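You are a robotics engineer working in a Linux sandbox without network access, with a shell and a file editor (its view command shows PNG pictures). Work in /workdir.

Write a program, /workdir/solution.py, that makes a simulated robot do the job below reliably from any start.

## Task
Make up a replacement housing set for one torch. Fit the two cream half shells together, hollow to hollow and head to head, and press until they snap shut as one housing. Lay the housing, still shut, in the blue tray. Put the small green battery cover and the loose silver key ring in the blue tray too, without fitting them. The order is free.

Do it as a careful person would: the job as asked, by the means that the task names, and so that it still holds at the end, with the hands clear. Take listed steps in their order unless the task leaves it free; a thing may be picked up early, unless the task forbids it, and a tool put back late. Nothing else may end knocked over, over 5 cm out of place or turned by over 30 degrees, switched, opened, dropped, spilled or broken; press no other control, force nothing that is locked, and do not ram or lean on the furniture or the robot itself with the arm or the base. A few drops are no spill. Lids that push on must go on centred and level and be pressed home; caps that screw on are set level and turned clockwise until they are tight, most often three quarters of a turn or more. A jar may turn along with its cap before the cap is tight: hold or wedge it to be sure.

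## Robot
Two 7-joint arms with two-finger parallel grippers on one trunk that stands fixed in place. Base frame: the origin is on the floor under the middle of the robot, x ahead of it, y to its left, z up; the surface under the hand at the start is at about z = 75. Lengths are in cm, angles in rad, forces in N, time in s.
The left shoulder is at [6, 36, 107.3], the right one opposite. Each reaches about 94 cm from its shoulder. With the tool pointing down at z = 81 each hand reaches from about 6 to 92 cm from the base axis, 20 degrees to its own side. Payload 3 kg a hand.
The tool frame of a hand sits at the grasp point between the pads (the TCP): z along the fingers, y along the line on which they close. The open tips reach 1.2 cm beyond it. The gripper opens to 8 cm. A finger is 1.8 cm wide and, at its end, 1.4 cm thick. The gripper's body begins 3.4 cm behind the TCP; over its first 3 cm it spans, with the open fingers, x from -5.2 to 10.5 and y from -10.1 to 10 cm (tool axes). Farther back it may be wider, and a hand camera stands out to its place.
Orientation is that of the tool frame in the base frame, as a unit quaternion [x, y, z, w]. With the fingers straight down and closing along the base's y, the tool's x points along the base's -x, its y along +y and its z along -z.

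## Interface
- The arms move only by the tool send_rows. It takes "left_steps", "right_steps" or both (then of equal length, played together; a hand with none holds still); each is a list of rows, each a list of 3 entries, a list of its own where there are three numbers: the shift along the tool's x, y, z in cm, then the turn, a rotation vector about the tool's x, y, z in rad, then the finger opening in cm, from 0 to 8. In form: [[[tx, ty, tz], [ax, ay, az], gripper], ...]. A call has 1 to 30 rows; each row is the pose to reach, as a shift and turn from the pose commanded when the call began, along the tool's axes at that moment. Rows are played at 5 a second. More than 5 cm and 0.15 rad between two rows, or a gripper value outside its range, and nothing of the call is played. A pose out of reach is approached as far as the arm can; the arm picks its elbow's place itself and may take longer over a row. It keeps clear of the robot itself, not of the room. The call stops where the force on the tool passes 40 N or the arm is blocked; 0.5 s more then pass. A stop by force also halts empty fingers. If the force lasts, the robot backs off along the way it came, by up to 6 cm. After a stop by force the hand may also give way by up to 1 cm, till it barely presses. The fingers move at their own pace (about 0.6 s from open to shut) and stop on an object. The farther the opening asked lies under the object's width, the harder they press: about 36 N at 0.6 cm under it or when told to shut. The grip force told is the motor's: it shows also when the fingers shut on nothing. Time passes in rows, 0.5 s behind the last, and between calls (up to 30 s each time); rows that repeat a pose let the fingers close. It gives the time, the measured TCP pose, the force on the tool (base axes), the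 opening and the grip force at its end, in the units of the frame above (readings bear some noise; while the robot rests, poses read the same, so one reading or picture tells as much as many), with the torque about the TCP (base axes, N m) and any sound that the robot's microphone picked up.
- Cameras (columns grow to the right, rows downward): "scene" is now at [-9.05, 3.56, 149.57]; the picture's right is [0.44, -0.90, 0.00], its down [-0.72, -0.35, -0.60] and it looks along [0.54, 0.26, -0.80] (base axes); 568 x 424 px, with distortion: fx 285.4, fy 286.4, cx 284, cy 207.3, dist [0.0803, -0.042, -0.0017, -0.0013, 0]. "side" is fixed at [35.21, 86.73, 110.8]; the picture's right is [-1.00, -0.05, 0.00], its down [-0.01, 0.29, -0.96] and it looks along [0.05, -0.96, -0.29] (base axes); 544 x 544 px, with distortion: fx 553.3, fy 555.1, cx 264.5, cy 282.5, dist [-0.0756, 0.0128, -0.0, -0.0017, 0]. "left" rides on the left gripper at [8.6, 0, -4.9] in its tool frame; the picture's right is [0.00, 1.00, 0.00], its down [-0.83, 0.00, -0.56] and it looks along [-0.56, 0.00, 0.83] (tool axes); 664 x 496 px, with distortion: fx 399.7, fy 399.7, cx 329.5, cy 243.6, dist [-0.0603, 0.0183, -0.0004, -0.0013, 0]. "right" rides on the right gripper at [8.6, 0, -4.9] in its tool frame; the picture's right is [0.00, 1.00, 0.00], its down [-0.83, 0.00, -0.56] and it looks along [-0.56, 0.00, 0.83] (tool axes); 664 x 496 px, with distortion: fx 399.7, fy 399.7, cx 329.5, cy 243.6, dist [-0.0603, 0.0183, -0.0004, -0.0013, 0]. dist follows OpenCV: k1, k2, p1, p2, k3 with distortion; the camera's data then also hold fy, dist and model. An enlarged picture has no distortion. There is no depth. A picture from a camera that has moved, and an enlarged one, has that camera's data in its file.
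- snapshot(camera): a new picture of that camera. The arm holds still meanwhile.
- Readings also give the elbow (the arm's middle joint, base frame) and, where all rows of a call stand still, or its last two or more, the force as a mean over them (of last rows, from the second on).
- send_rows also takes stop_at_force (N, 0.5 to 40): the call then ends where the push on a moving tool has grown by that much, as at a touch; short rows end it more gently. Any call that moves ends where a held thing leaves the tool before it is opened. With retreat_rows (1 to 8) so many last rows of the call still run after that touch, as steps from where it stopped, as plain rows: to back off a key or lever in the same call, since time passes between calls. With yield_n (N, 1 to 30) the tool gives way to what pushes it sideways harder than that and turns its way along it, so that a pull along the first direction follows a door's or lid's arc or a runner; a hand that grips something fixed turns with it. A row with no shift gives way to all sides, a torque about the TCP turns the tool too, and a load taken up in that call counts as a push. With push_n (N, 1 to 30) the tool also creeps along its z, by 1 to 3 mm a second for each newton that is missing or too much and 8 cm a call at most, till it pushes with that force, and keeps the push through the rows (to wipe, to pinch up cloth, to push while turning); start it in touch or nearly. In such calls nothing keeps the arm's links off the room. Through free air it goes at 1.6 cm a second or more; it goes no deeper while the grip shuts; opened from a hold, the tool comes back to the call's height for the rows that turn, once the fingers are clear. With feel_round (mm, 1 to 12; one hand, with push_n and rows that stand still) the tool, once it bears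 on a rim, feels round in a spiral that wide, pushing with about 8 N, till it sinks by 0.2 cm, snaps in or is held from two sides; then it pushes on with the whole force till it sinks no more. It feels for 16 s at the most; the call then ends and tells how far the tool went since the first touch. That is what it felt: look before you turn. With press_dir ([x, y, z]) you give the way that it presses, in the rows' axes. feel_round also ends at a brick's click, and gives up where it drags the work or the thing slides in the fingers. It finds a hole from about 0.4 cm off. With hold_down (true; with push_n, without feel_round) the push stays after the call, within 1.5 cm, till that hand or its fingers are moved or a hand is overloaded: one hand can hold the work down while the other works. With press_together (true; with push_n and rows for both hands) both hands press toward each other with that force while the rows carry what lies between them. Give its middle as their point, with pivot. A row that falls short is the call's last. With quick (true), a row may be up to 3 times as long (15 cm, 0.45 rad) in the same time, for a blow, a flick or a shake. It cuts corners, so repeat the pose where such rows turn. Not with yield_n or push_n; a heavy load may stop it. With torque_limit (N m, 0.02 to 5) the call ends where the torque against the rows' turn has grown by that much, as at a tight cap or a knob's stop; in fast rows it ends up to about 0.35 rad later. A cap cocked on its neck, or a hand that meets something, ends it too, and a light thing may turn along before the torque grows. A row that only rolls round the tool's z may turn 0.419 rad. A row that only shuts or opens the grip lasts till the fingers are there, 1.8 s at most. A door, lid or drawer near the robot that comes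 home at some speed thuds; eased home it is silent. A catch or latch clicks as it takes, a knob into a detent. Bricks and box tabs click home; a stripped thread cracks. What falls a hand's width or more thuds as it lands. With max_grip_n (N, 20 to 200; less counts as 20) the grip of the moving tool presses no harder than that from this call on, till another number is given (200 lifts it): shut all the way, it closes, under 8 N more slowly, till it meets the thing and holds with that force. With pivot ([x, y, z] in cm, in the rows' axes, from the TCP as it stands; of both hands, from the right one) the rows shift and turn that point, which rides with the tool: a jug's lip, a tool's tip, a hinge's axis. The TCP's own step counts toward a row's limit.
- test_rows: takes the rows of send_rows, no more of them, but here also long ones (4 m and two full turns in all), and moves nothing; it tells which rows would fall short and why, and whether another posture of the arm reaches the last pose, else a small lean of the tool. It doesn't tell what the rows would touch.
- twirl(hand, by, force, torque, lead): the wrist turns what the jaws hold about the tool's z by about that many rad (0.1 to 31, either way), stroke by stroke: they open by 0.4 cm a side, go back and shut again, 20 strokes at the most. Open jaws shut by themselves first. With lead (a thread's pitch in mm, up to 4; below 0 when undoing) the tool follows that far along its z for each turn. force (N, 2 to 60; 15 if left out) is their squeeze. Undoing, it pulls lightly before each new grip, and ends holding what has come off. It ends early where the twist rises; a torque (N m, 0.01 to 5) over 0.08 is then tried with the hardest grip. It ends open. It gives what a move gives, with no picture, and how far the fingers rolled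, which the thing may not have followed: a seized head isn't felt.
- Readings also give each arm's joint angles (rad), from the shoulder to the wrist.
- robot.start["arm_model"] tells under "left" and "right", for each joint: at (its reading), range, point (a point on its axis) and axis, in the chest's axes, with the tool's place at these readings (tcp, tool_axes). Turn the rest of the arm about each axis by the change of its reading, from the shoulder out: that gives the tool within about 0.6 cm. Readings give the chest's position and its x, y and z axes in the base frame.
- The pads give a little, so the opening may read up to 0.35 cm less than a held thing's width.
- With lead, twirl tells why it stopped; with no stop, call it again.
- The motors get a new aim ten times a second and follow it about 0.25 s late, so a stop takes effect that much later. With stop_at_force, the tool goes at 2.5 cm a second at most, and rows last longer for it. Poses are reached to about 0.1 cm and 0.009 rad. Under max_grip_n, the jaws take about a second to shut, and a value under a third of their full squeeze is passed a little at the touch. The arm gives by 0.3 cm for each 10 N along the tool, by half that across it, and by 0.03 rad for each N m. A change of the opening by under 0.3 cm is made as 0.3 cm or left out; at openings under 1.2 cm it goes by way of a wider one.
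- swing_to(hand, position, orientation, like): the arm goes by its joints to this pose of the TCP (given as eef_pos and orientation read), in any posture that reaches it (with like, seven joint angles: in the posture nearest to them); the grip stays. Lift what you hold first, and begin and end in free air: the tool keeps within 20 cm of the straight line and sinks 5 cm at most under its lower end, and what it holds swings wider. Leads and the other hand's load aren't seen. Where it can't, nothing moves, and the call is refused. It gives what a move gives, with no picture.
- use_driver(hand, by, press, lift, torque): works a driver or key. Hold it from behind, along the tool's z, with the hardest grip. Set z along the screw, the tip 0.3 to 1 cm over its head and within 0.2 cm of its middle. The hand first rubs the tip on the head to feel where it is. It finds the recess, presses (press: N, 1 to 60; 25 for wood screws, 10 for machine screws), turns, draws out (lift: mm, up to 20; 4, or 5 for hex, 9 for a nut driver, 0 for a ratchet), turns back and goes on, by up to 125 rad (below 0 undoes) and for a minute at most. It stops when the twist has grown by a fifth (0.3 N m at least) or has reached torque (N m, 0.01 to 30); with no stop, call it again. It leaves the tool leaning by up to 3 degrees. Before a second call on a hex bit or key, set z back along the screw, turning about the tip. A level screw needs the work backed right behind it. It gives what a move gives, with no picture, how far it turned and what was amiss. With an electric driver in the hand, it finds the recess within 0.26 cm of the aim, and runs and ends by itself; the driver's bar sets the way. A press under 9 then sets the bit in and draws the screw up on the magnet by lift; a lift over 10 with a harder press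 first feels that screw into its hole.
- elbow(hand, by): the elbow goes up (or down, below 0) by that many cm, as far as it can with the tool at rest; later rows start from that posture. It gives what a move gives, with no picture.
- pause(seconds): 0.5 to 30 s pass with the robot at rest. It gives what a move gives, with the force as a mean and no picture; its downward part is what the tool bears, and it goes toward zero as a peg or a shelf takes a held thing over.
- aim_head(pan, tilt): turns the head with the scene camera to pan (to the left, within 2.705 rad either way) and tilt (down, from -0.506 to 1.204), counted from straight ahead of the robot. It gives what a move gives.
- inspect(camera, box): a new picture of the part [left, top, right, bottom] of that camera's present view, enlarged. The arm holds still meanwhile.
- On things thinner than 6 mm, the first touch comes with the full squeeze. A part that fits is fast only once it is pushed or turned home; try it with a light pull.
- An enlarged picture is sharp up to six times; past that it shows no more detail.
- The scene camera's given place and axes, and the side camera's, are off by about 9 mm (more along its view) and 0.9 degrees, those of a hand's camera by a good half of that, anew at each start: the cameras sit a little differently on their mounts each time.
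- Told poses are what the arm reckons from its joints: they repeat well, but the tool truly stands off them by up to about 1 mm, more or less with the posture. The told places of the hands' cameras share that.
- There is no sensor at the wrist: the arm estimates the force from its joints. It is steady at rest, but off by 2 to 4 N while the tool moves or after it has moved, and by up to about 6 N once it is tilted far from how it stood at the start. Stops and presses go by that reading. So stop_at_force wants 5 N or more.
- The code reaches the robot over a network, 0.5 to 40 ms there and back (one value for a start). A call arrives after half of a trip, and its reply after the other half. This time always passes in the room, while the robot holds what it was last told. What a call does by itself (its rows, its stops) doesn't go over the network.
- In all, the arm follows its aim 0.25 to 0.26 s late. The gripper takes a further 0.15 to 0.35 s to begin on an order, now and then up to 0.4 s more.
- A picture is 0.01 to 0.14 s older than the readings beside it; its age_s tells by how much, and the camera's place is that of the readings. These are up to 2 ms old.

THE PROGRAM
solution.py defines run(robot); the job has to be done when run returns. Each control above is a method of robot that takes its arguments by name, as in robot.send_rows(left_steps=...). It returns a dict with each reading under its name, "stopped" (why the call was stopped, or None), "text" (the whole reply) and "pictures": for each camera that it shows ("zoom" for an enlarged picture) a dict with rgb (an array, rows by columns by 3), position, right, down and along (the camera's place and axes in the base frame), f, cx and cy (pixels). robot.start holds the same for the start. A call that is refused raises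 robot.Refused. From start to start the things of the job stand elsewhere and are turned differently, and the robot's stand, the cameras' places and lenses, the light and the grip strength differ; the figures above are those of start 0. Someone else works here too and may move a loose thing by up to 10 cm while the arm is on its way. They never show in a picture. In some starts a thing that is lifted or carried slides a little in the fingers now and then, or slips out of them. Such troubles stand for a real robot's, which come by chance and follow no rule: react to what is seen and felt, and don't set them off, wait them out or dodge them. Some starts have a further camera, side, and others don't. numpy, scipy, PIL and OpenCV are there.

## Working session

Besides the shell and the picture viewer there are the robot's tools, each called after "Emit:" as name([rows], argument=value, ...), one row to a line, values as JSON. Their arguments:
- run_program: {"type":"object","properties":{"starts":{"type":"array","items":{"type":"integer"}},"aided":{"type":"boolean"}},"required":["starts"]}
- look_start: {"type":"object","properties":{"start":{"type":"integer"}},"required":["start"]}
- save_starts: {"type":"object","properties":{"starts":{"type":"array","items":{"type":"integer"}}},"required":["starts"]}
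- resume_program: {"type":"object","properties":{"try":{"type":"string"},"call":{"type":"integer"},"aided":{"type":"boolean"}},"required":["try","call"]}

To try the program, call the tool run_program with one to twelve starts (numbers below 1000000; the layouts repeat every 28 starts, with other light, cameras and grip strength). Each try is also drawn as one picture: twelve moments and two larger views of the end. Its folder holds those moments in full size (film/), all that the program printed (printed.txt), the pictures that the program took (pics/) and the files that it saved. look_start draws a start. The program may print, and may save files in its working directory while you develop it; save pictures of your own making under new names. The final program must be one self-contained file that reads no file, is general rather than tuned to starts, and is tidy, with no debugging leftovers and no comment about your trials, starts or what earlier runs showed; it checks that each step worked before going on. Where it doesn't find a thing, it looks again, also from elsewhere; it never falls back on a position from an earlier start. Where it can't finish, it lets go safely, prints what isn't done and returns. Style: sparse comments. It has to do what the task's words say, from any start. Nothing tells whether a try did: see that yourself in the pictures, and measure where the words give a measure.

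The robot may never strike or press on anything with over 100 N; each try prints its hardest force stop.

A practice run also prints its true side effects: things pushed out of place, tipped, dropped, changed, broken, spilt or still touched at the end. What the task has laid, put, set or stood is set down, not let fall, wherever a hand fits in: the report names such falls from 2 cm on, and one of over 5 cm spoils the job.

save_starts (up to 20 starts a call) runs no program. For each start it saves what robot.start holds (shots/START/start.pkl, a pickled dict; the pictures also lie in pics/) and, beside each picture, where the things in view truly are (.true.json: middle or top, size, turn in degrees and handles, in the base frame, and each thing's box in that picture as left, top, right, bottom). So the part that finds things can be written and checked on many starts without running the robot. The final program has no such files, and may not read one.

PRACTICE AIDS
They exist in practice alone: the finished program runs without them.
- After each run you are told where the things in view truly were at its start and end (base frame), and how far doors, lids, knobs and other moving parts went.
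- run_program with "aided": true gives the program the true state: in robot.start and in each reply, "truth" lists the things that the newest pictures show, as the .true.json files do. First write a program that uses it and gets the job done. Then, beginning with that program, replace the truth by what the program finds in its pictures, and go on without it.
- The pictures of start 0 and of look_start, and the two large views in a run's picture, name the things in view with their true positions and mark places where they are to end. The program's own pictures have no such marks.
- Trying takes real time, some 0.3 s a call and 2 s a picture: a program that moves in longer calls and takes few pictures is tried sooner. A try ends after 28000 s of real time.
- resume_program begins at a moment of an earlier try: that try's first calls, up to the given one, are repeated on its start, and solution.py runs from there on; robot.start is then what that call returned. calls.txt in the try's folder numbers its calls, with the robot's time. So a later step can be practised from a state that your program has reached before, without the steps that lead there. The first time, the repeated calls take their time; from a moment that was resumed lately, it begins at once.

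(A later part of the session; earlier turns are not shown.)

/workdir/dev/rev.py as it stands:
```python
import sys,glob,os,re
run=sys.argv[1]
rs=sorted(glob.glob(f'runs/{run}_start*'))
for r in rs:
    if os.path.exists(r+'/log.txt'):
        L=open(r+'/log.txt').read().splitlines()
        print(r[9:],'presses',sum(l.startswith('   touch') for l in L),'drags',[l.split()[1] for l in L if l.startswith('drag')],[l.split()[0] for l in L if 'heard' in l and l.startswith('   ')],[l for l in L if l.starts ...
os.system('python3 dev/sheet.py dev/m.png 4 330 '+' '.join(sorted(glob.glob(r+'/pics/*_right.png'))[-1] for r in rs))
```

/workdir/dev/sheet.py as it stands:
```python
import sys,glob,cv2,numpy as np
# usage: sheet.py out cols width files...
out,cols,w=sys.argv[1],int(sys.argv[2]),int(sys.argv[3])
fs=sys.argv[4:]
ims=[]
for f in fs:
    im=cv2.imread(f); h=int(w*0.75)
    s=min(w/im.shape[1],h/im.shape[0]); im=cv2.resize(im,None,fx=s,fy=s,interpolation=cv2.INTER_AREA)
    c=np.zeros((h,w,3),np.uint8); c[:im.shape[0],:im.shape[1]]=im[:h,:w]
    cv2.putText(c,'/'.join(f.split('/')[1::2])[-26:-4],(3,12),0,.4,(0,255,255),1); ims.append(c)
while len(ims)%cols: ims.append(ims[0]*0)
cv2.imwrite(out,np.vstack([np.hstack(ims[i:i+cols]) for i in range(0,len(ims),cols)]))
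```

Emit:
run_program(starts=[200,211,212,213,214,215,216,217,218,219,220,221])

```text
start 200: the program ran to its end; ended at 172 s after 98 calls; force stops 0; side effects: none; picture: runs/049_start200/film.png
truly, at the start (base frame, cm): lower shell middle [32.5, -0.9, 75.7], turned -61.0 degrees; blue parts tray top [43.8, 13.5, 75.3], turned 98.0 degrees; battery cover middle [55.6, -13.2, 75.2], turned -49.0 degrees; blue parts tray middle [43.8, 13.5, 77.0], turned 98.0 degrees; key ring middle [54.3, -26.3, 75.1], turned -47.0 degrees; press lever middle [63.9, 26.2, 100.2], turned to -0.0 degrees (shut 0.0, open 100.0); press ram middle [69.0, 22.0, 91.0], slid to -0.0 (shut 0.0, open 5.2); torch button middle [63.0, 36.3, 76.4], slid to -0.0 (shut 0.0, open 0.1); mating upper half middle [47.8, -3.0, 75.7], turned 90.0 degrees; torch middle [64.0, 37.0, 76.2], turned 159.0 degrees; light module middle [68.4, -21.1, 75.7], turned -131.0 degrees; light module middle [68.1, -26.9, 75.5], turned -96.0 degrees; light tester middle [86.0, 37.0, 78.1], turned 90.0 degrees; screw jar middle [56.0, 41.0, 78.0], turned 90.0 degrees; light module middle [71.6, -22.7, 75.7], turned -106.0 degrees; light module middle [72.3, -25.5, 75.7], turned 59.0 degrees
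truly, at the end (base frame, cm): lower shell middle [43.3, 16.8, 76.1], turned 8.0 degrees; blue parts tray top [43.7, 13.5, 75.3], turned 98.0 degrees; battery cover middle [48.2, 11.3, 75.6], turned -83.0 degrees; blue parts tray middle [43.7, 13.5, 77.0], turned 98.0 degrees; key ring middle [42.0, 10.5, 75.5], turned -25.0 degrees; mating upper half middle [43.2, 17.3, 77.2], turned 8.0 degrees; press lever middle [63.9, 26.2, 100.2], turned to -0.0 degrees (shut 0.0, open 100.0); press ram middle [69.0, 22.0, 91.0], slid to -0.0 (shut 0.0, open 5.2); screw jar middle [56.0, 41.0, 78.0], turned 90.0 degrees; torch button middle [63.0, 36.3, 76.4], slid to -0.0 (shut 0.0, open 0.1); torch middle [64.0, 37.0, 76.2], turned 159.0 degrees; steel parts dish middle [40.0, 47.0, 76.7], turned 90.0 degrees; pliers middle [39.9, 58.8, 75.8], turned -180.0 degrees; light module middle [68.4, -21.1, 75.7], turned -131.0 degrees
truly, parts that move: press lever turns from 0 (shut) to 100 (open) degrees: -0 at the start, -0 to -0 on the way, -0 at the end; press ram slides from 0 (shut) to 52 (open) mm: -0 at the start, -0 to -0 on the way, -0 at the end; torch button slides from 0 (shut) to 1 (open) mm: -0 at the start, -0 to -0 on the way, -0 at the end; module switch slides from 0 (shut) to 0 (open) mm: -0 at the start, -0 to -0 on the way, -0 at the end

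start 211: the program ran to its end; ended at 274 s after 170 calls; force stops 0; side effects: none; picture: runs/049_start211/film.png
truly, at the start (base frame, cm): lower shell middle [29.9, -20.2, 75.7], turned -25.0 degrees; blue parts tray top [36.7, 17.4, 75.3], turned 143.0 degrees; battery cover middle [60.3, -17.3, 75.2], turned 18.0 degrees; blue parts tray middle [36.7, 17.4, 77.0], turned 143.0 degrees; key ring middle [60.3, -21.5, 75.1], turned -27.0 degrees; press lever middle [63.9, 26.2, 100.2], turned to -0.0 degrees (shut 0.0, open 100.0); press ram middle [69.0, 22.0, 91.0], slid to -0.0 (shut 0.0, open 5.2); mating upper half middle [47.8, -3.0, 75.7], turned 90.0 degrees; torch button middle [63.0, 36.3, 76.4], slid to -0.0 (shut 0.0, open 0.1); light module middle [68.1, -26.9, 75.5], turned -96.0 degrees; torch middle [64.0, 37.0, 76.2], turned 159.0 degrees; torch middle [67.8, -45.2, 76.2], turned 64.0 degrees; screw jar middle [56.0, 41.0, 78.0], turned 90.0 degrees; light module middle [72.0, -30.9, 75.5], turned -80.0 degrees; light module middle [68.4, -21.1, 75.7], turned -131.0 degrees; light module middle [72.3, -25.5, 75.7], turned 59.0 degrees
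truly, at the end (base frame, cm): lower shell middle [33.9, 19.6, 76.1], turned 54.0 degrees; blue parts tray top [36.7, 17.4, 75.3], turned 143.0 degrees; battery cover middle [41.2, 20.4, 75.6], turned 53.0 degrees; blue parts tray middle [36.7, 17.4, 77.0], turned 143.0 degrees; key ring middle [38.2, 14.0, 75.5], turned 17.0 degrees; mating upper half middle [33.5, 19.8, 77.2], turned 54.0 degrees; press lever middle [63.9, 26.2, 100.2], turned to -0.0 degrees (shut 0.0, open 100.0); press ram middle [69.0, 22.0, 91.0], slid to -0.0 (shut 0.0, open 5.2); screw jar middle [56.0, 41.0, 78.0], turned 90.0 degrees; steel parts dish middle [40.0, 47.0, 76.7], turned 90.0 degrees; torch button middle [63.0, 36.3, 76.4], slid to -0.0 (shut 0.0, open 0.1); torch middle [64.0, 37.0, 76.2], turned 159.0 degrees; pliers middle [39.9, 58.8, 75.8], turned -180.0 degrees
truly, parts that move: press lever turns from 0 (shut) to 100 (open) degrees: -0 at the start, -0 to -0 on the way, -0 at the end; press ram slides from 0 (shut) to 52 (open) mm: -0 at the start, -0 to -0 on the way, -0 at the end; torch button slides from 0 (shut) to 1 (open) mm: -0 at the start, -0 to -0 on the way, -0 at the end; module switch slides from 0 (shut) to 0 (open) mm: -0 at the start, -0 to -0 on the way, -0 at the end; tester power slider slides from 0 (shut) to 10 (open) mm: 0 at the start, 0 to 0 on the way, 0 at the end
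Trying again: stopped in row 12 (right hand): the held thing left the tool; the commanded pose is now the measured one
Trying again: stopped in row 7 (right hand): the held thing left the tool; the commanded pose is now the measured one

start 212: the program ran to its end; ended at 176 s after 104 calls; force stops 0; side effects: none; picture: runs/049_start212/film.png
truly, at the start (base frame, cm): lower shell middle [36.0, -7.9, 75.7], turned 86.0 degrees; blue parts tray top [49.8, 13.6, 75.3], turned 179.0 degrees; battery cover middle [59.2, -6.3, 75.2], turned -76.0 degrees; blue parts tray middle [49.8, 13.6, 77.0], turned 179.0 degrees; key ring middle [67.2, -17.3, 75.1], turned 137.0 degrees; press lever middle [68.9, 21.2, 100.2], turned to -0.0 degrees (shut 0.0, open 100.0); press ram middle [74.0, 17.0, 91.0], slid to -0.0 (shut 0.0, open 5.2); mating upper half middle [52.8, -8.0, 75.7], turned 90.0 degrees; screw jar middle [61.0, 36.0, 78.0], turned 90.0 degrees; torch middle [69.0, 32.0, 76.2], turned 159.0 degrees; light module middle [73.4, -26.1, 75.7], turned -131.0 degrees; steel parts dish middle [45.0, 42.0, 76.7], turned 90.0 degrees; light module middle [73.1, -32.0, 75.5], turned -96.0 degrees; light module middle [76.6, -27.7, 75.7], turned -106.0 degrees; light module middle [77.3, -30.5, 75.7], turned 59.0 degrees; light module middle [77.0, -35.9, 75.5], turned -80.0 degrees
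truly, at the end (base frame, cm): lower shell middle [46.9, 11.7, 76.1], turned 90.0 degrees; blue parts tray top [49.8, 13.6, 75.3], turned 179.0 degrees; battery cover middle [48.3, 18.8, 75.6], turned -92.0 degrees; blue parts tray middle [49.8, 13.6, 77.0], turned 179.0 degrees; key ring middle [53.4, 9.7, 75.5], turned 54.0 degrees; mating upper half middle [46.4, 11.7, 77.2], turned 90.0 degrees; press lever middle [68.9, 21.2, 100.2], turned to -0.0 degrees (shut 0.0, open 100.0); press ram middle [74.0, 17.0, 91.0], slid to -0.0 (shut 0.0, open 5.2); screw jar middle [61.0, 36.0, 78.0], turned 90.0 degrees; torch middle [69.0, 32.0, 76.2], turned 159.0 degrees; steel parts dish middle [45.0, 42.0, 76.7], turned 90.0 degrees; pliers middle [44.9, 53.8, 75.8], turned 180.0 degrees; tester power slider middle [85.3, 34.9, 81.7], slid to 0.0 (shut 0.0, open 1.0); light tester middle [91.0, 32.0, 78.1], turned 90.0 degrees; kitchen scale middle [71.0, 49.0, 75.9], turned 90.0 degrees
truly, parts that move: press lever turns from 0 (shut) to 100 (open) degrees: -0 at the start, -0 to -0 on the way, -0 at the end; press ram slides from 0 (shut) to 52 (open) mm: -0 at the start, -0 to -0 on the way, -0 at the end; torch button slides from 0 (shut) to 1 (open) mm: -0 at the start, -0 to -0 on the way, -0 at the end; tester power slider slides from 0 (shut) to 10 (open) mm: 0 at the start, 0 to 0 on the way, 0 at the end; module switch slides from 0 (shut) to 0 (open) mm: -0 at the start, -0 to -0 on the way, -0 at the end

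start 213: the program ran to its end; ended at 171 s after 102 calls; force stops 0; side effects: none; picture: runs/049_start213/film.png
truly, at the start (base frame, cm): lower shell middle [45.6, -12.7, 75.7], turned 49.0 degrees; blue parts tray top [43.4, 17.0, 75.3], turned 110.0 degrees; battery cover middle [59.1, -22.9, 75.2], turned -94.0 degrees; blue parts tray middle [43.4, 17.0, 77.0], turned 110.0 degrees; key ring middle [60.1, -10.1, 75.1], turned -113.0 degrees; press lever middle [63.9, 26.2, 100.2], turned to -0.0 degrees (shut 0.0, open 100.0); press ram middle [69.0, 22.0, 91.0], slid to -0.0 (shut 0.0, open 5.2); torch button middle [63.0, 36.2, 76.4], slid to -0.0 (shut 0.0, open 0.1); tester power slider middle [80.3, 39.9, 81.7], slid to 0.0 (shut 0.0, open 1.0); torch middle [64.0, 37.0, 76.2], turned 159.0 degrees; screw jar middle [56.0, 41.0, 78.0], turned 90.0 degrees; light tester middle [86.0, 37.0, 78.1], turned 90.0 degrees; mating upper half middle [47.8, -3.0, 75.7], turned 90.0 degrees; light module middle [68.4, -21.1, 75.7], turned -131.0 degrees; light module middle [68.1, -27.0, 75.5], turned -96.0 degrees; light module middle [71.6, -22.7, 75.7], turned -106.0 degrees
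truly, at the end (base frame, cm): lower shell middle [44.2, 14.3, 76.1], turned 20.0 degrees; blue parts tray top [43.5, 16.9, 75.3], turned 109.0 degrees; battery cover middle [40.4, 19.2, 75.6], turned -71.0 degrees; blue parts tray middle [43.5, 16.9, 77.0], turned 109.0 degrees; key ring middle [45.2, 20.7, 75.5], turned -18.0 degrees; mating upper half middle [44.1, 14.7, 77.2], turned 20.0 degrees; press lever middle [63.9, 26.2, 100.2], turned to -0.0 degrees (shut 0.0, open 100.0); press ram middle [69.0, 22.0, 91.0], slid to -0.0 (shut 0.0, open 5.2); screw jar middle [56.0, 41.0, 78.0], turned 90.0 degrees; torch button middle [63.0, 36.2, 76.4], slid to -0.0 (shut 0.0, open 0.1); torch middle [64.0, 37.0, 76.2], turned 159.0 degrees; steel parts dish middle [40.0, 47.0, 76.7], turned 90.0 degrees; pliers middle [39.9, 58.8, 75.8], turned 180.0 degrees; tester power slider middle [80.3, 39.9, 81.7], slid to 0.0 (shut 0.0, open 1.0)
truly, parts that move: press lever turns from 0 (shut) to 100 (open) degrees: -0 at the start, -0 to -0 on the way, -0 at the end; press ram slides from 0 (shut) to 52 (open) mm: -0 at the start, -0 to -0 on the way, -0 at the end; torch button slides from 0 (shut) to 1 (open) mm: -0 at the start, -0 to -0 on the way, -0 at the end; tester power slider slides from 0 (shut) to 10 (open) mm: 0 at the start, 0 to 0 on the way, 0 at the end; module switch slides from 0 (shut) to 0 (open) mm: -0 at the start, -0 to -0 on the way, -0 at the end

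start 214: the program ran to its end; ended at 195 s after 112 calls; force stops 0; side effects: none; picture: runs/049_start214/film.png
truly, at the start (base frame, cm): lower shell middle [45.4, 1.8, 75.7], turned 71.0 degrees; blue parts tray top [39.3, 24.8, 75.3], turned 109.0 degrees; battery cover middle [60.2, -14.1, 75.2], turned 172.0 degrees; blue parts tray middle [39.3, 24.8, 77.0], turned 109.0 degrees; key ring middle [65.2, -27.0, 75.1], turned 121.0 degrees; press lever middle [68.9, 26.2, 100.2], turned to -0.0 degrees (shut 0.0, open 100.0); light module middle [73.4, -21.1, 75.7], turned -131.0 degrees; light module middle [73.1, -26.9, 75.5], turned -96.0 degrees; mating upper half middle [52.8, -3.0, 75.7], turned 90.0 degrees; light module middle [76.6, -22.7, 75.7], turned -106.0 degrees; press ram middle [74.0, 22.0, 91.0], slid to -0.0 (shut 0.0, open 5.2); light module middle [77.3, -25.5, 75.7], turned 59.0 degrees; light module middle [77.0, -30.9, 75.5], turned -80.0 degrees; light module middle [81.3, -23.7, 75.7], turned -144.0 degrees; light module middle [83.0, -21.3, 75.8], turned -68.0 degrees; light module middle [81.5, -27.5, 75.7], turned -95.0 degrees
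truly, at the end (base frame, cm): lower shell middle [39.2, 27.6, 76.1], turned -160.0 degrees; blue parts tray top [39.3, 24.9, 75.3], turned 109.0 degrees; battery cover middle [39.1, 21.9, 75.6], turned -71.0 degrees; blue parts tray middle [39.3, 24.9, 77.0], turned 109.0 degrees; key ring middle [43.8, 23.5, 75.5], turned 164.0 degrees; mating upper half middle [39.4, 27.2, 77.2], turned -160.0 degrees; steel parts dish middle [45.0, 47.0, 76.7], turned 90.0 degrees; screw jar middle [61.0, 41.0, 78.0], turned 90.0 degrees; press lever middle [68.9, 26.2, 100.2], turned to -0.0 degrees (shut 0.0, open 100.0); torch button middle [68.0, 36.3, 76.4], slid to -0.0 (shut 0.0, open 0.1); press ram middle [74.0, 22.0, 91.0], slid to -0.0 (shut 0.0, open 5.2); torch middle [69.0, 37.0, 76.2], turned 159.0 degrees; pliers middle [44.9, 58.8, 75.8], turned -180.0 degrees
truly, parts that move: press lever turns from 0 (shut) to 100 (open) degrees: -0 at the start, -0 to -0 on the way, -0 at the end; press ram slides from 0 (shut) to 52 (open) mm: -0 at the start, -0 to -0 on the way, -0 at the end; torch button slides from 0 (shut) to 1 (open) mm: -0 at the start, -0 to -0 on the way, -0 at the end; module switch slides from 0 (shut) to 0 (open) mm: -0 at the start, -0 to -0 on the way, -0 at the end; tester power slider slides from 0 (shut) to 10 (open) mm: 0 at the start, 0 to 0 on the way, 0 at the end

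start 215: the program ran to its end; ended at 238 s after 150 calls; force stops 0; side effects: none; picture: runs/049_start215/film.png
truly, at the start (base frame, cm): lower shell middle [43.0, -6.3, 75.7], turned -127.0 degrees; blue parts tray top [45.3, 25.1, 75.3], turned 23.0 degrees; battery cover middle [64.0, -17.7, 75.2], turned 137.0 degrees; blue parts tray middle [45.3, 25.1, 77.0], turned 23.0 degrees; key ring middle [73.1, -15.6, 75.1], turned 118.0 degrees; press lever middle [73.9, 26.2, 100.2], turned to -0.0 degrees (shut 0.0, open 100.0); press ram middle [79.0, 22.0, 91.0], slid to -0.0 (shut 0.0, open 5.2); screw jar middle [66.0, 41.0, 78.0], turned 90.0 degrees; torch button middle [73.0, 36.3, 76.4], slid to -0.0 (shut 0.0, open 0.1); torch middle [74.0, 37.0, 76.2], turned 159.0 degrees; steel parts dish middle [50.0, 47.0, 76.7], turned 90.0 degrees; tester power slider middle [90.3, 39.9, 81.7], slid to 0.0 (shut 0.0, open 1.0); kitchen scale middle [76.0, 54.0, 75.9], turned 90.0 degrees; light tester middle [96.0, 37.0, 78.1], turned 90.0 degrees; light module middle [78.1, -26.9, 75.5], turned -96.0 degrees; light module middle [78.4, -21.1, 75.7], turned -131.0 degrees
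truly, at the end (base frame, cm): lower shell middle [49.5, 24.7, 76.1], turned -67.0 degrees; blue parts tray top [45.3, 25.1, 75.3], turned 23.0 degrees; battery cover middle [44.5, 20.4, 75.6], turned -158.0 degrees; blue parts tray middle [45.3, 25.1, 77.0], turned 23.0 degrees; key ring middle [44.4, 30.1, 75.5], turned 150.0 degrees; mating upper half middle [49.9, 24.8, 77.2], turned -67.0 degrees; steel parts dish middle [50.0, 47.0, 76.7], turned 90.0 degrees; screw jar middle [66.0, 41.0, 78.0], turned 90.0 degrees; press lever middle [73.9, 26.2, 100.2], turned to -0.0 degrees (shut 0.0, open 100.0); torch button middle [73.0, 36.3, 76.4], slid to -0.0 (shut 0.0, open 0.1); press ram middle [79.0, 22.0, 91.0], slid to -0.0 (shut 0.0, open 5.2); torch middle [74.0, 37.0, 76.2], turned 159.0 degrees; pliers middle [49.9, 58.8, 75.8], turned -180.0 degrees; kitchen scale middle [76.0, 54.0, 75.9], turned 90.0 degrees
truly, parts that move: press lever turns from 0 (shut) to 100 (open) degrees: -0 at the start, -0 to -0 on the way, -0 at the end; press ram slides from 0 (shut) to 52 (open) mm: -0 at the start, -0 to -0 on the way, -0 at the end; torch button slides from 0 (shut) to 1 (open) mm: -0 at the start, -0 to -0 on the way, -0 at the end; tester power slider slides from 0 (shut) to 10 (open) mm: 0 at the start, 0 to 0 on the way, 0 at the end; module switch slides from 0 (shut) to 0 (open) mm: -0 at the start, -0 to -0 on the way, -0 at the end
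Trying again: stopped in row 12 (right hand): the held thing left the tool; the commanded pose is now the measured one
Trying again: stopped in row 7 (right hand): the held thing left the tool; the commanded pose is now the measured one

start 216: the program ran to its end; ended at 231 s after 133 calls; force stops 0; side effects: none; picture: runs/049_start216/film.png
truly, at the start (base frame, cm): lower shell middle [45.7, -7.2, 75.7], turned 122.0 degrees; blue parts tray top [46.6, 22.0, 75.3], turned -131.0 degrees; battery cover middle [63.5, 3.7, 75.2], turned 108.0 degrees; blue parts tray middle [46.6, 22.0, 77.0], turned -131.0 degrees; key ring middle [62.3, -0.5, 75.1], turned 166.0 degrees; press lever middle [73.9, 31.2, 100.2], turned to -0.0 degrees (shut 0.0, open 100.0); press ram middle [79.0, 27.0, 91.0], slid to -0.0 (shut 0.0, open 5.2); screw jar middle [66.0, 46.0, 78.0], turned 90.0 degrees; steel parts dish middle [50.0, 52.0, 76.7], turned 90.0 degrees; mating upper half middle [57.8, 2.0, 75.7], turned 90.0 degrees; torch button middle [73.0, 41.3, 76.4], slid to -0.0 (shut 0.0, open 0.1); torch middle [74.0, 42.0, 76.2], turned 159.0 degrees; light module middle [78.1, -21.9, 75.5], turned -96.0 degrees; light module middle [78.4, -16.1, 75.7], turned -131.0 degrees; light module middle [81.6, -17.7, 75.7], turned -106.0 degrees; light module middle [82.3, -20.5, 75.7], turned 59.0 degrees
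truly, at the end (base frame, cm): lower shell middle [49.8, 22.4, 76.1], turned 139.0 degrees; blue parts tray top [46.6, 22.0, 75.3], turned -131.0 degrees; battery cover middle [44.2, 27.0, 75.6], turned 138.0 degrees; blue parts tray middle [46.6, 22.0, 77.0], turned -131.0 degrees; key ring middle [46.8, 17.5, 75.5], turned 105.0 degrees; mating upper half middle [49.5, 22.0, 77.2], turned 139.0 degrees; press lever middle [73.9, 31.2, 100.2], turned to -0.0 degrees (shut 0.0, open 100.0); press ram middle [79.0, 27.0, 91.0], slid to -0.0 (shut 0.0, open 5.2); screw jar middle [66.0, 46.0, 78.0], turned 90.0 degrees; steel parts dish middle [50.0, 52.0, 76.7], turned 90.0 degrees; torch button middle [73.0, 41.3, 76.4], slid to -0.0 (shut 0.0, open 0.1); torch middle [74.0, 42.0, 76.2], turned 159.0 degrees; pliers middle [49.9, 63.8, 75.8], turned -180.0 degrees
truly, parts that move: press lever turns from 0 (shut) to 100 (open) degrees: -0 at the start, -0 to -0 on the way, -0 at the end; press ram slides from 0 (shut) to 52 (open) mm: -0 at the start, -0 to -0 on the way, -0 at the end; torch button slides from 0 (shut) to 1 (open) mm: -0 at the start, -0 to -0 on the way, -0 at the end; tuck box lid turns from 0 (shut) to 150 (open) degrees: -0 at the start, -0 to -0 on the way, -0 at the end; module switch slides from 0 (shut) to 0 (open) mm: -0 at the start, -0 to -0 on the way, -0 at the end

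start 217: the program ran to its end; ended at 179 s after 108 calls; force stops 0; side effects: none; picture: runs/049_start217/film.png
truly, at the start (base frame, cm): lower shell middle [45.7, -32.7, 75.7], turned 57.0 degrees; blue parts tray top [52.6, 8.9, 75.3], turned 94.0 degrees; battery cover middle [61.3, -9.0, 75.2], turned -59.0 degrees; blue parts tray middle [52.6, 8.9, 77.0], turned 94.0 degrees; key ring middle [64.4, -23.1, 75.1], turned 141.0 degrees; press lever middle [68.9, 21.2, 100.2], turned to -0.0 degrees (shut 0.0, open 100.0); mating upper half middle [52.8, -8.0, 75.7], turned 90.0 degrees; press ram middle [74.0, 17.0, 91.0], slid to -0.0 (shut 0.0, open 5.2); light module middle [73.4, -26.1, 75.7], turned -131.0 degrees; light module middle [73.1, -31.9, 75.5], turned -96.0 degrees
truly, at the end (base frame, cm): lower shell middle [50.8, 11.0, 76.1], turned -176.0 degrees; blue parts tray top [52.7, 9.0, 75.3], turned 94.0 degrees; battery cover middle [51.9, 6.2, 75.6], turned -87.0 degrees; blue parts tray middle [52.7, 9.0, 77.0], turned 94.0 degrees; key ring middle [56.7, 7.1, 75.5], turned 57.0 degrees; mating upper half middle [50.8, 10.6, 77.2], turned -176.0 degrees; press lever middle [68.9, 21.2, 100.2], turned to -0.0 degrees (shut 0.0, open 100.0); press ram middle [74.0, 17.0, 91.0], slid to -0.0 (shut 0.0, open 5.2); torch button middle [68.0, 31.3, 76.4], slid to -0.0 (shut 0.0, open 0.1); screw jar middle [61.0, 36.0, 78.0], turned 90.0 degrees; torch middle [69.0, 32.0, 76.2], turned 159.0 degrees; steel parts dish middle [45.0, 42.0, 76.7], turned 90.0 degrees; pliers middle [44.9, 53.8, 75.8], turned -180.0 degrees; light tester middle [91.0, 32.0, 78.1], turned 90.0 degrees; light module middle [73.4,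 -26.1, 75.7], turned -131.0 degrees
truly, parts that move: press lever turns from 0 (shut) to 100 (open) degrees: -0 at the start, -0 to -0 on the way, -0 at the end; press ram slides from 0 (shut) to 52 (open) mm: -0 at the start, -0 to -0 on the way, -0 at the end; torch button slides from 0 (shut) to 1 (open) mm: -0 at the start, -0 to -0 on the way, -0 at the end; module switch slides from 0 (shut) to 0 (open) mm: -0 at the start, -0 to -0 on the way, -0 at the end

start 218: the program ran to its end; ended at 173 s after 101 calls; force stops 0; side effects: none; picture: runs/049_start218/film.png
truly, at the start (base frame, cm): lower shell middle [40.5, 3.0, 75.7], turned -179.0 degrees; blue parts tray top [48.9, 28.1, 75.3], turned -129.0 degrees; battery cover middle [61.0, -10.5, 75.2], turned -91.0 degrees; blue parts tray middle [48.9, 28.1, 77.0], turned -129.0 degrees; key ring middle [58.4, -22.2, 75.1], turned 166.0 degrees; press lever middle [68.9, 31.2, 100.2], turned to -0.0 degrees (shut 0.0, open 100.0); press ram middle [74.0, 27.0, 91.0], slid to -0.0 (shut 0.0, open 5.2); light module middle [73.1, -21.9, 75.5], turned -96.0 degrees; light module middle [73.4, -16.1, 75.7], turned -131.0 degrees; light module middle [77.0, -25.9, 75.5], turned -80.0 degrees; light module middle [77.3, -20.5, 75.7], turned 59.0 degrees; light module middle [76.6, -17.7, 75.7], turned -106.0 degrees; torch middle [72.8, -40.2, 76.2], turned 64.0 degrees; screw jar middle [61.0, 46.0, 78.0], turned 90.0 degrees; light module middle [81.5, -22.5, 75.7], turned -95.0 degrees; light module middle [81.3, -18.7, 75.7], turned -144.0 degrees
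truly, at the end (base frame, cm): lower shell middle [48.6, 25.0, 76.1], turned 141.0 degrees; blue parts tray top [48.9, 28.1, 75.3], turned -129.0 degrees; battery cover middle [44.9, 31.3, 75.6], turned -40.0 degrees; blue parts tray middle [48.9, 28.1, 77.0], turned -129.0 degrees; key ring middle [42.9, 28.7, 75.5], turned 105.0 degrees; mating upper half middle [48.3, 24.6, 77.2], turned 141.0 degrees; press lever middle [68.9, 31.2, 100.2], turned to -0.0 degrees (shut 0.0, open 100.0); press ram middle [74.0, 27.0, 91.0], slid to -0.0 (shut 0.0, open 5.2); screw jar middle [61.0, 46.0, 78.0], turned 90.0 degrees; torch middle [69.0, 42.0, 76.2], turned 159.0 degrees; steel parts dish middle [45.0, 52.0, 76.7], turned 90.0 degrees; pliers middle [44.9, 63.8, 75.8], turned -180.0 degrees; kitchen scale middle [71.0, 59.0, 75.9], turned 90.0 degrees; tester power slider middle [85.3, 44.9, 81.7], slid to 0.0 (shut 0.0, open 1.0); light tester middle [91.0, 42.0, 78.1], turned 90.0 degrees
truly, parts that move: press lever turns from 0 (shut) to 100 (open) degrees: -0 at the start, -0 to -0 on the way, -0 at the end; press ram slides from 0 (shut) to 52 (open) mm: -0 at the start, -0 to -0 on the way, -0 at the end; torch button slides from 0 (shut) to 1 (open) mm: -0 at the start, -0 to -0 on the way, -0 at the end; tester power slider slides from 0 (shut) to 10 (open) mm: 0 at the start, 0 to 0 on the way, 0 at the end; module switch slides from 0 (shut) to 0 (open) mm: -0 at the start, -0 to -0 on the way, -0 at the end

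start 219: the program ran to its end; ended at 230 s after 136 calls; force stops 1, the hardest at 40 N; side effects: key ring was let fall 4 cm into its place; picture: runs/049_start219/film.png
truly, at the start (base frame, cm): lower shell middle [35.3, -3.7, 75.7], turned -126.0 degrees; blue parts tray top [40.0, 19.5, 75.3], turned -16.0 degrees; battery cover middle [52.7, -3.9, 75.2], turned -26.0 degrees; blue parts tray middle [40.0, 19.5, 77.0], turned -16.0 degrees; key ring middle [54.3, -27.3, 75.1], turned 108.0 degrees; press lever middle [63.9, 26.2, 100.2], turned to -0.0 degrees (shut 0.0, open 100.0); press ram middle [69.0, 22.0, 91.0], slid to -0.0 (shut 0.0, open 5.2); light module middle [68.1, -26.9, 75.5], turned -96.0 degrees; light module middle [72.0, -30.9, 75.5], turned -80.0 degrees; light module middle [72.3, -25.5, 75.7], turned 59.0 degrees; light module middle [68.4, -21.1, 75.7], turned -131.0 degrees; light module middle [71.6, -22.7, 75.7], turned -106.0 degrees; torch middle [67.8, -45.2, 76.2], turned 64.0 degrees; light module middle [76.5, -27.5, 75.7], turned -95.0 degrees; light module middle [77.7, -35.7, 75.7], turned -17.0 degrees; mating upper half middle [47.8, -3.0, 75.7], turned 90.0 degrees
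truly, at the end (base frame, cm): lower shell middle [44.1, 18.3, 76.1], turned -104.0 degrees; blue parts tray top [40.1, 17.4, 75.3], turned -15.0 degrees; battery cover middle [37.5, 14.9, 75.6], turned -14.0 degrees; blue parts tray middle [40.1, 17.4, 77.0], turned -15.0 degrees; key ring middle [39.4, 24.8, 75.5], turned 155.0 degrees; mating upper half middle [44.6, 18.2, 77.2], turned -104.0 degrees; press lever middle [63.9, 26.2, 100.2], turned to -0.0 degrees (shut 0.0, open 100.0); press ram middle [69.0, 22.0, 91.0], slid to -0.0 (shut 0.0, open 5.2); screw jar middle [56.0, 41.0, 78.0], turned 90.0 degrees; torch button middle [63.0, 36.3, 76.4], slid to -0.0 (shut 0.0, open 0.1); steel parts dish middle [40.0, 47.0, 76.7], turned 90.0 degrees; torch middle [64.0, 37.0, 76.2], turned 159.0 degrees; pliers middle [39.9, 58.8, 75.8], turned -180.0 degrees
truly, parts that move: press lever turns from 0 (shut) to 100 (open) degrees: -0 at the start, -0 to -0 on the way, -0 at the end; press ram slides from 0 (shut) to 52 (open) mm: -0 at the start, -0 to -0 on the way, -0 at the end; torch button slides from 0 (shut) to 1 (open) mm: -0 at the start, -0 to -0 on the way, -0 at the end; module switch slides from 0 (shut) to 0 (open) mm: -0 at the start, -0 to -0 on the way, -0 at the end
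Trying again: stopped in row 30 (right hand): the held thing left the tool; the commanded pose is now the measured one

start 220: the program ran to its end; ended at 267 s after 160 calls; force stops 0; side effects: none; picture: runs/049_start220/film.png
truly, at the start (base frame, cm): lower shell middle [42.7, -17.5, 75.7], turned 94.0 degrees; blue parts tray top [40.3, 28.1, 75.3], turned 67.0 degrees; battery cover middle [67.6, -19.3, 75.2], turned 32.0 degrees; blue parts tray middle [40.3, 28.1, 77.0], turned 67.0 degrees; key ring middle [61.4, -14.5, 75.1], turned 31.0 degrees; press lever middle [68.9, 26.2, 100.2], turned to -0.0 degrees (shut 0.0, open 100.0); press ram middle [74.0, 22.0, 91.0], slid to -0.0 (shut 0.0, open 5.2); light module middle [73.4, -21.1, 75.7], turned -131.0 degrees; light module middle [73.1, -26.9, 75.5], turned -96.0 degrees; light module middle [76.6, -22.7, 75.7], turned -106.0 degrees; light module middle [77.3, -25.5, 75.7], turned 59.0 degrees; torch button middle [68.0, 36.3, 76.4], slid to -0.0 (shut 0.0, open 0.1); mating upper half middle [52.8, -3.0, 75.7], turned 90.0 degrees; screw jar middle [61.0, 41.0, 78.0], turned 90.0 degrees; light module middle [77.0, -30.9, 75.5], turned -80.0 degrees; torch middle [69.0, 37.0, 76.2], turned 159.0 degrees
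truly, at the end (base frame, cm): lower shell middle [41.5, 24.7, 76.1], turned 157.0 degrees; blue parts tray top [41.1, 28.9, 75.3], turned 67.0 degrees; battery cover middle [46.0, 30.0, 75.6], turned 68.0 degrees; blue parts tray middle [41.1, 28.9, 77.0], turned 67.0 degrees; key ring middle [40.0, 31.9, 75.5], turned 53.0 degrees; mating upper half middle [41.3, 24.2, 77.2], turned 157.0 degrees; steel parts dish middle [45.0, 47.0, 76.7], turned 90.0 degrees; screw jar middle [61.0, 41.0, 78.0], turned 90.0 degrees; press lever middle [68.9, 26.2, 100.2], turned to -0.0 degrees (shut 0.0, open 100.0); torch button middle [68.0, 36.3, 76.4], slid to -0.0 (shut 0.0, open 0.1); torch middle [69.0, 37.0, 76.2], turned 159.0 degrees; press ram middle [74.0, 22.0, 91.0], slid to -0.0 (shut 0.0, open 5.2); pliers middle [44.9, 58.8, 75.8], turned -180.0 degrees; kitchen scale middle [71.0, 54.0, 75.9], turned 90.0 degrees
truly, parts that move: press lever turns from 0 (shut) to 100 (open) degrees: -0 at the start, -0 to -0 on the way, -0 at the end; press ram slides from 0 (shut) to 52 (open) mm: -0 at the start, -0 to -0 on the way, -0 at the end; torch button slides from 0 (shut) to 1 (open) mm: -0 at the start, -0 to -0 on the way, -0 at the end; module switch slides from 0 (shut) to 0 (open) mm: -0 at the start, -0 to -0 on the way, -0 at the end; tester power slider slides from 0 (shut) to 10 (open) mm: 0 at the start, 0 to 0 on the way, 0 at the end
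Trying again: stopped in row 12 (right hand): the held thing left the tool; the commanded pose is now the measured one
Trying again: the ring is not held
Trying again: the ring is not held

start 221: the program ran to its end; ended at 210 s after 122 calls; force stops 0; side effects: none; picture: runs/049_start221/film.png
truly, at the start (base frame, cm): lower shell middle [54.1, -12.2, 75.7], turned -17.0 degrees; blue parts tray top [49.6, 20.0, 75.3], turned 44.0 degrees; battery cover middle [58.9, -19.5, 75.2], turned 6.0 degrees; blue parts tray middle [49.6, 20.0, 77.0], turned 44.0 degrees; key ring middle [58.9, -36.1, 75.1], turned -113.0 degrees; press lever middle [68.9, 26.2, 100.2], turned to -0.0 degrees (shut 0.0, open 100.0); press ram middle [74.0, 22.0, 91.0], slid to -0.0 (shut 0.0, open 5.2); mating upper half middle [52.8, -3.0, 75.7], turned 90.0 degrees; screw jar middle [61.0, 41.0, 78.0], turned 90.0 degrees; torch button middle [68.0, 36.3, 76.4], slid to -0.0 (shut 0.0, open 0.1); light module middle [73.1, -26.9, 75.5], turned -96.0 degrees; torch middle [69.0, 37.0, 76.2], turned 159.0 degrees; light module middle [73.4, -21.1, 75.7], turned -131.0 degrees; light module middle [77.3, -25.5, 75.7], turned 59.0 degrees; light module middle [77.0, -30.9, 75.5], turned -80.0 degrees; light module middle [76.6, -22.7, 75.7], turned -106.0 degrees
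truly, at the end (base frame, cm): lower shell middle [49.5, 17.0, 76.1], turned -46.0 degrees; blue parts tray top [49.6, 20.1, 75.3], turned 44.0 degrees; battery cover middle [48.7, 24.4, 75.6], turned 42.0 degrees; blue parts tray middle [49.6, 20.1, 77.0], turned 44.0 degrees; key ring middle [51.6, 20.5, 75.5], turned -81.0 degrees; mating upper half middle [49.8, 17.3, 77.2], turned -46.0 degrees; press lever middle [68.9, 26.2, 100.2], turned to -0.0 degrees (shut 0.0, open 100.0); press ram middle [74.0, 22.0, 91.0], slid to -0.0 (shut 0.0, open 5.2); screw jar middle [61.0, 41.0, 78.0], turned 90.0 degrees; torch button middle [68.0, 36.3, 76.4], slid to -0.0 (shut 0.0, open 0.1); torch middle [69.0, 37.0, 76.2], turned 159.0 degrees; steel parts dish middle [45.0, 47.0, 76.7], turned 90.0 degrees; pliers middle [44.9, 58.8, 75.8], turned -180.0 degrees; tester power slider middle [85.3, 39.9, 81.7], slid to 0.0 (shut 0.0, open 1.0); light tester middle [91.0, 37.0, 78.1], turned 90.0 degrees; kitchen scale middle [71.0, 54.0, 75.9], turned 90.0 degrees
truly, parts that move: press lever turns from 0 (shut) to 100 (open) degrees: -0 at the start, -0 to -0 on the way, -0 at the end; press ram slides from 0 (shut) to 52 (open) mm: -0 at the start, -0 to -0 on the way, -0 at the end; torch button slides from 0 (shut) to 1 (open) mm: -0 at the start, -0 to -0 on the way, -0 at the end; tester power slider slides from 0 (shut) to 10 (open) mm: 0 at the start, 0 to 0 on the way, 0 at the end
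Trying again: stopped in row 4 (right hand): the held thing left the tool; the commanded pose is now the measured one
```

```bash
cd /workdir; python3 dev/rev.py 049
```

```text
start200 presses 1 drags [] ['28'] [ 24.    52.   108.17]
start211 presses 2 drags ['cover'] ['10'] [ 24.05  52.   108.07]
start212 presses 1 drags [] ['19'] [ 24.04  51.94 108.1 ]
start213 presses 1 drags [] ['22'] [ 23.93  52.02 108.05]
start214 presses 1 drags [] ['19'] [ 24.03  51.97 108.04]
start215 presses 1 drags [] ['25'] [ 23.99  51.96 107.97]
start216 presses 1 drags [] ['16'] [ 23.94  51.99 108.  ]
start217 presses 1 drags [] ['19'] [ 23.99  51.91 108.05]
start218 presses 1 drags [] ['13'] [ 23.96  51.98 108.04]
start219 presses 2 drags ['ring'] ['19'] [ 24.02  51.96 107.97]
start220 presses 1 drags [] ['13'] [ 23.92  52.03 108.01]
start221 presses 1 drags [] ['22'] [ 24.02  51.94 108.07]
```

View /workdir/dev/m.png

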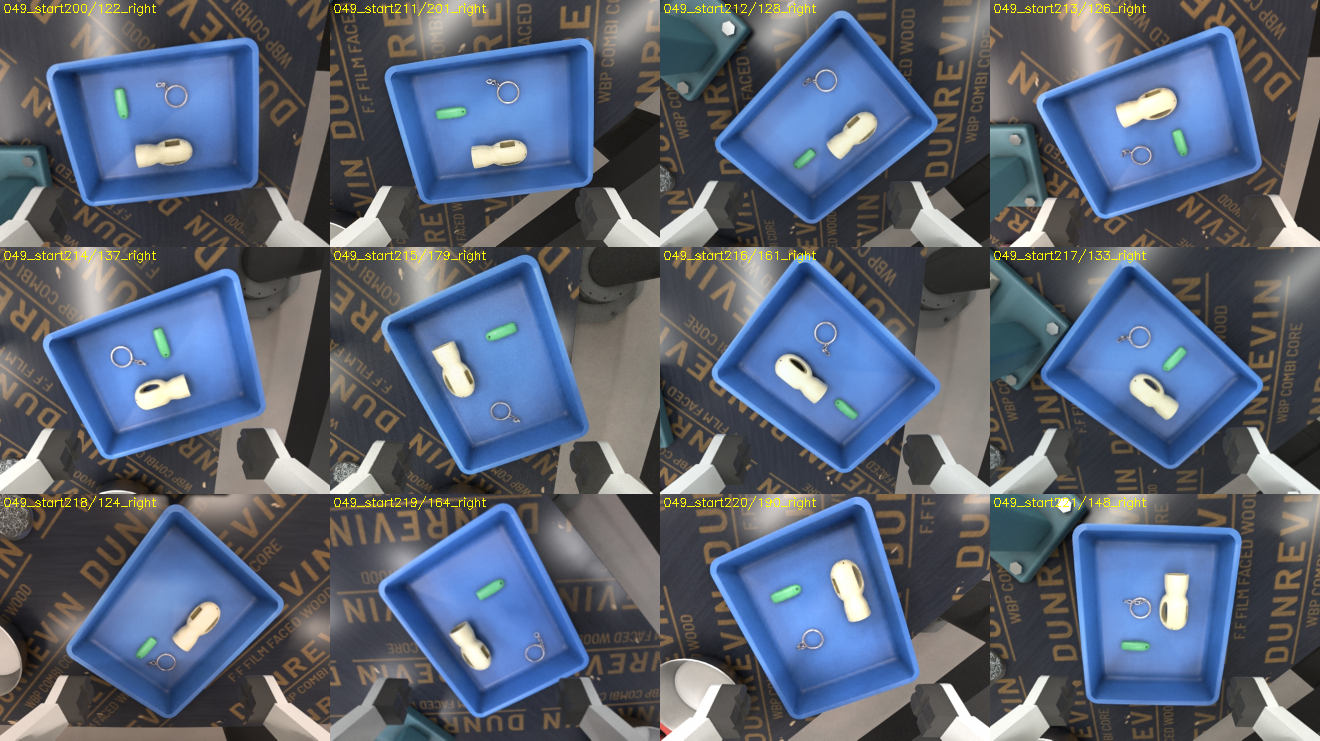

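```bash
cd /workdir; grep -B2 "passed its limit" runs/049_start219/trace.txt | cut -c1-120; grep -E "^   (touch|[0-9]+) |^drag|^ on|TROUBLE|^tray|^pick ring" runs/049_start219/log.txt | sed -E 's/ +/ /g' | cut -c1-110; echo; grep -E "^   (touch|[0-9]+) " runs/049_start211/log.txt | sed -E 's/ +/ /g' | cut -c1-60; echo; sed -n '/^pick ring/,$p' runs/049_start220/log.txt | sed -E 's/ +/ /g' | cut -c1-110 | grep -v "^marks\|^check"
```

```text
57 100.3 [35.4 -3.2 77.4] [ 1.16  0.39 -0.25  2.52  0.5   0.3   1.07] 6.16 [-1.3 -0.7 28.2]
58 102.4 [35.4 -3.2 77.4] [ 1.16  0.39 -0.25  2.52  0.51  0.3   1.06] 6.16 [-2.7 -2.  33.8]
59 103.5 [35.5 -3.2 77.4] [ 1.15  0.39 -0.25  2.52  0.5   0.3   1.07] 6.17 [ 1.1 -0.2  0.3] stops so far: 1, the hardest
 touch [0.02 0.01 0.15] [-0.2 0.8 0.1] 6.25 the force on the tool changed by as muc
 10 [0.06 0.06 0.12] [0.9 1.7 6.4] 6.25 
 13 [0.06 0.11 0.11] [-0.4 -0.9 12.8] 6.22 
 16 [0.08 0.16 0.09] [-1.1 -0.4 15.5] 6.22 
 19 [0.09 0.19 0.09] [ 0.5 -0.4 17.8] 6.22 
 22 [0.09 0.2 0.08] [-0.3 0.9 20.1] 6.22 
 25 [0.12 0.21 0.08] [-0.7 0.1 22.8] 6.22 
 28 [0.15 0.26 0.01] [ 0.4 -0.8 27.4] 6.2 
 30 [ 0.12 0.34 -0.12] [-1.3 -0.7 28.2] 6.16 
 32 [ 0.13 0.34 -0.13] [-2.7 -2. 33.8] 6.16 
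 34 [ 0.25 0.36 -0.11] [ 1.1 -0.2 0.3] 6.17 the force on the tool passed its limit 
 touch [-0.01 -0.01 0.1 ] [ 1. -1.1 0.1] 6.2 : the force on the tool changed by as mu
 10 [0.06 0.08 0.06] [-0.6 -1.6 9.4] 6.2 
 13 [0.08 0.13 0.05] [-0.8 -1.4 11.6] 6.17 
 16 [0.1 0.17 0.04] [ 0.3 -1.4 16.2] 6.17 
 19 [ 0.1 0.13 -0.03] [-2.6 -2.8 20. ] 6.17 heard: snap 
tray [39.941 19.414 75.007] [-3. -2. 0.] 6.6 None
tray [39.941 19.414 75.007] [2. 3. 0.] 13.0 None
pick ring [ 54.287 -27.357 74.979] [80. 0. 0.] 0 0 None
TROUBLE stopped in row 30 (right hand): the held thing left the tool; the commanded pose is now the measured o
tray seen [39.912 19.158 74.988] [163.6 -0. -0. ] None
drag ring [39.351 27. 74.979] [-0. -2.4 0. ] 0.72 [ 0. -0.4 0. ] None
 on [0.079 0.1 0.321] [ 0.7 -1.8 -0.3]
tray seen [40.092 17.228 74.996] [165.5 0. -0. ] None
tray seen [40.098 17.257 74.996] [165.5 0. -0. ] None

 touch [ 0.04 -0.06 -0.09] [-0.3 0.9 3.3] 6.26 : the force o
 touch [0.02 0. 0.09] [-1.2 0.7 0.5] 6.26 : the force on the
 10 [ 0.08 -0.04 -0.08] [-0.2 -0.5 8.9] 6.26 heard: snap 

pick ring [ 61.591 -14.452 75.004] [160. 0. 0.] 0 1 None
 touch [-0.061 -0.028 0.026] [ 0.9 -0.2 -0.3]
 grip [-0.001 0.052 0.006] [0.9 0.1 3.3] 2.39 96
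TROUBLE stopped in row 12 (right hand): the held thing left the tool; the commanded pose is now the measured o
pick ring [52.453 3.917 75.004] [160. 0. 0.] 0 1 None
 touch [ 0.007 -0.027 0.026] [-0.5 -1.1 1.8]
 grip [0.017 0.023 0.016] [-0.7 -1.5 4.7] 2.44 113
tray [40.474 28.312 74.993] [ 3. 2. -0.] 13.6 None
 down 0.51 [1. 0. 0.] 0.26
TROUBLE the ring is not held 119 [39.93 32.01 77.14]
tray seen [40.871 28.539 75.004] [67. -0. -0.] None
pick ring [40.896 31.408 75.004] [140. 0. 0.] 0 0 None
 touch [0.114 0.042 0.206] [ 1.8 -0.9 0.5]
 grip [0.104 0.032 0.086] [ 0.9 -1. 1.2] 2.37 135
TROUBLE the ring is not held 136 [40.9 31.39 78.21]
tray seen [40.896 28.678 75.004] [67. 0. -0.] None
pick ring [40.434 30.992 75.004] [140. 0. 0.] 0 0 None
 touch [-0.034 -0.002 0.026] [-0.6 0.6 0.1]
 grip [-0.024 0.018 0.006] [-0.6 0.4 2. ] 2.39 149
tray [40.896 28.678 75.004] [3. 2. 0.] 13.3 None
 down 0.03 [-0.6 -1.3 0.1] 2.39
tray seen [41.247 28.995 75. ] [66.9 -0. -0. ] None
```

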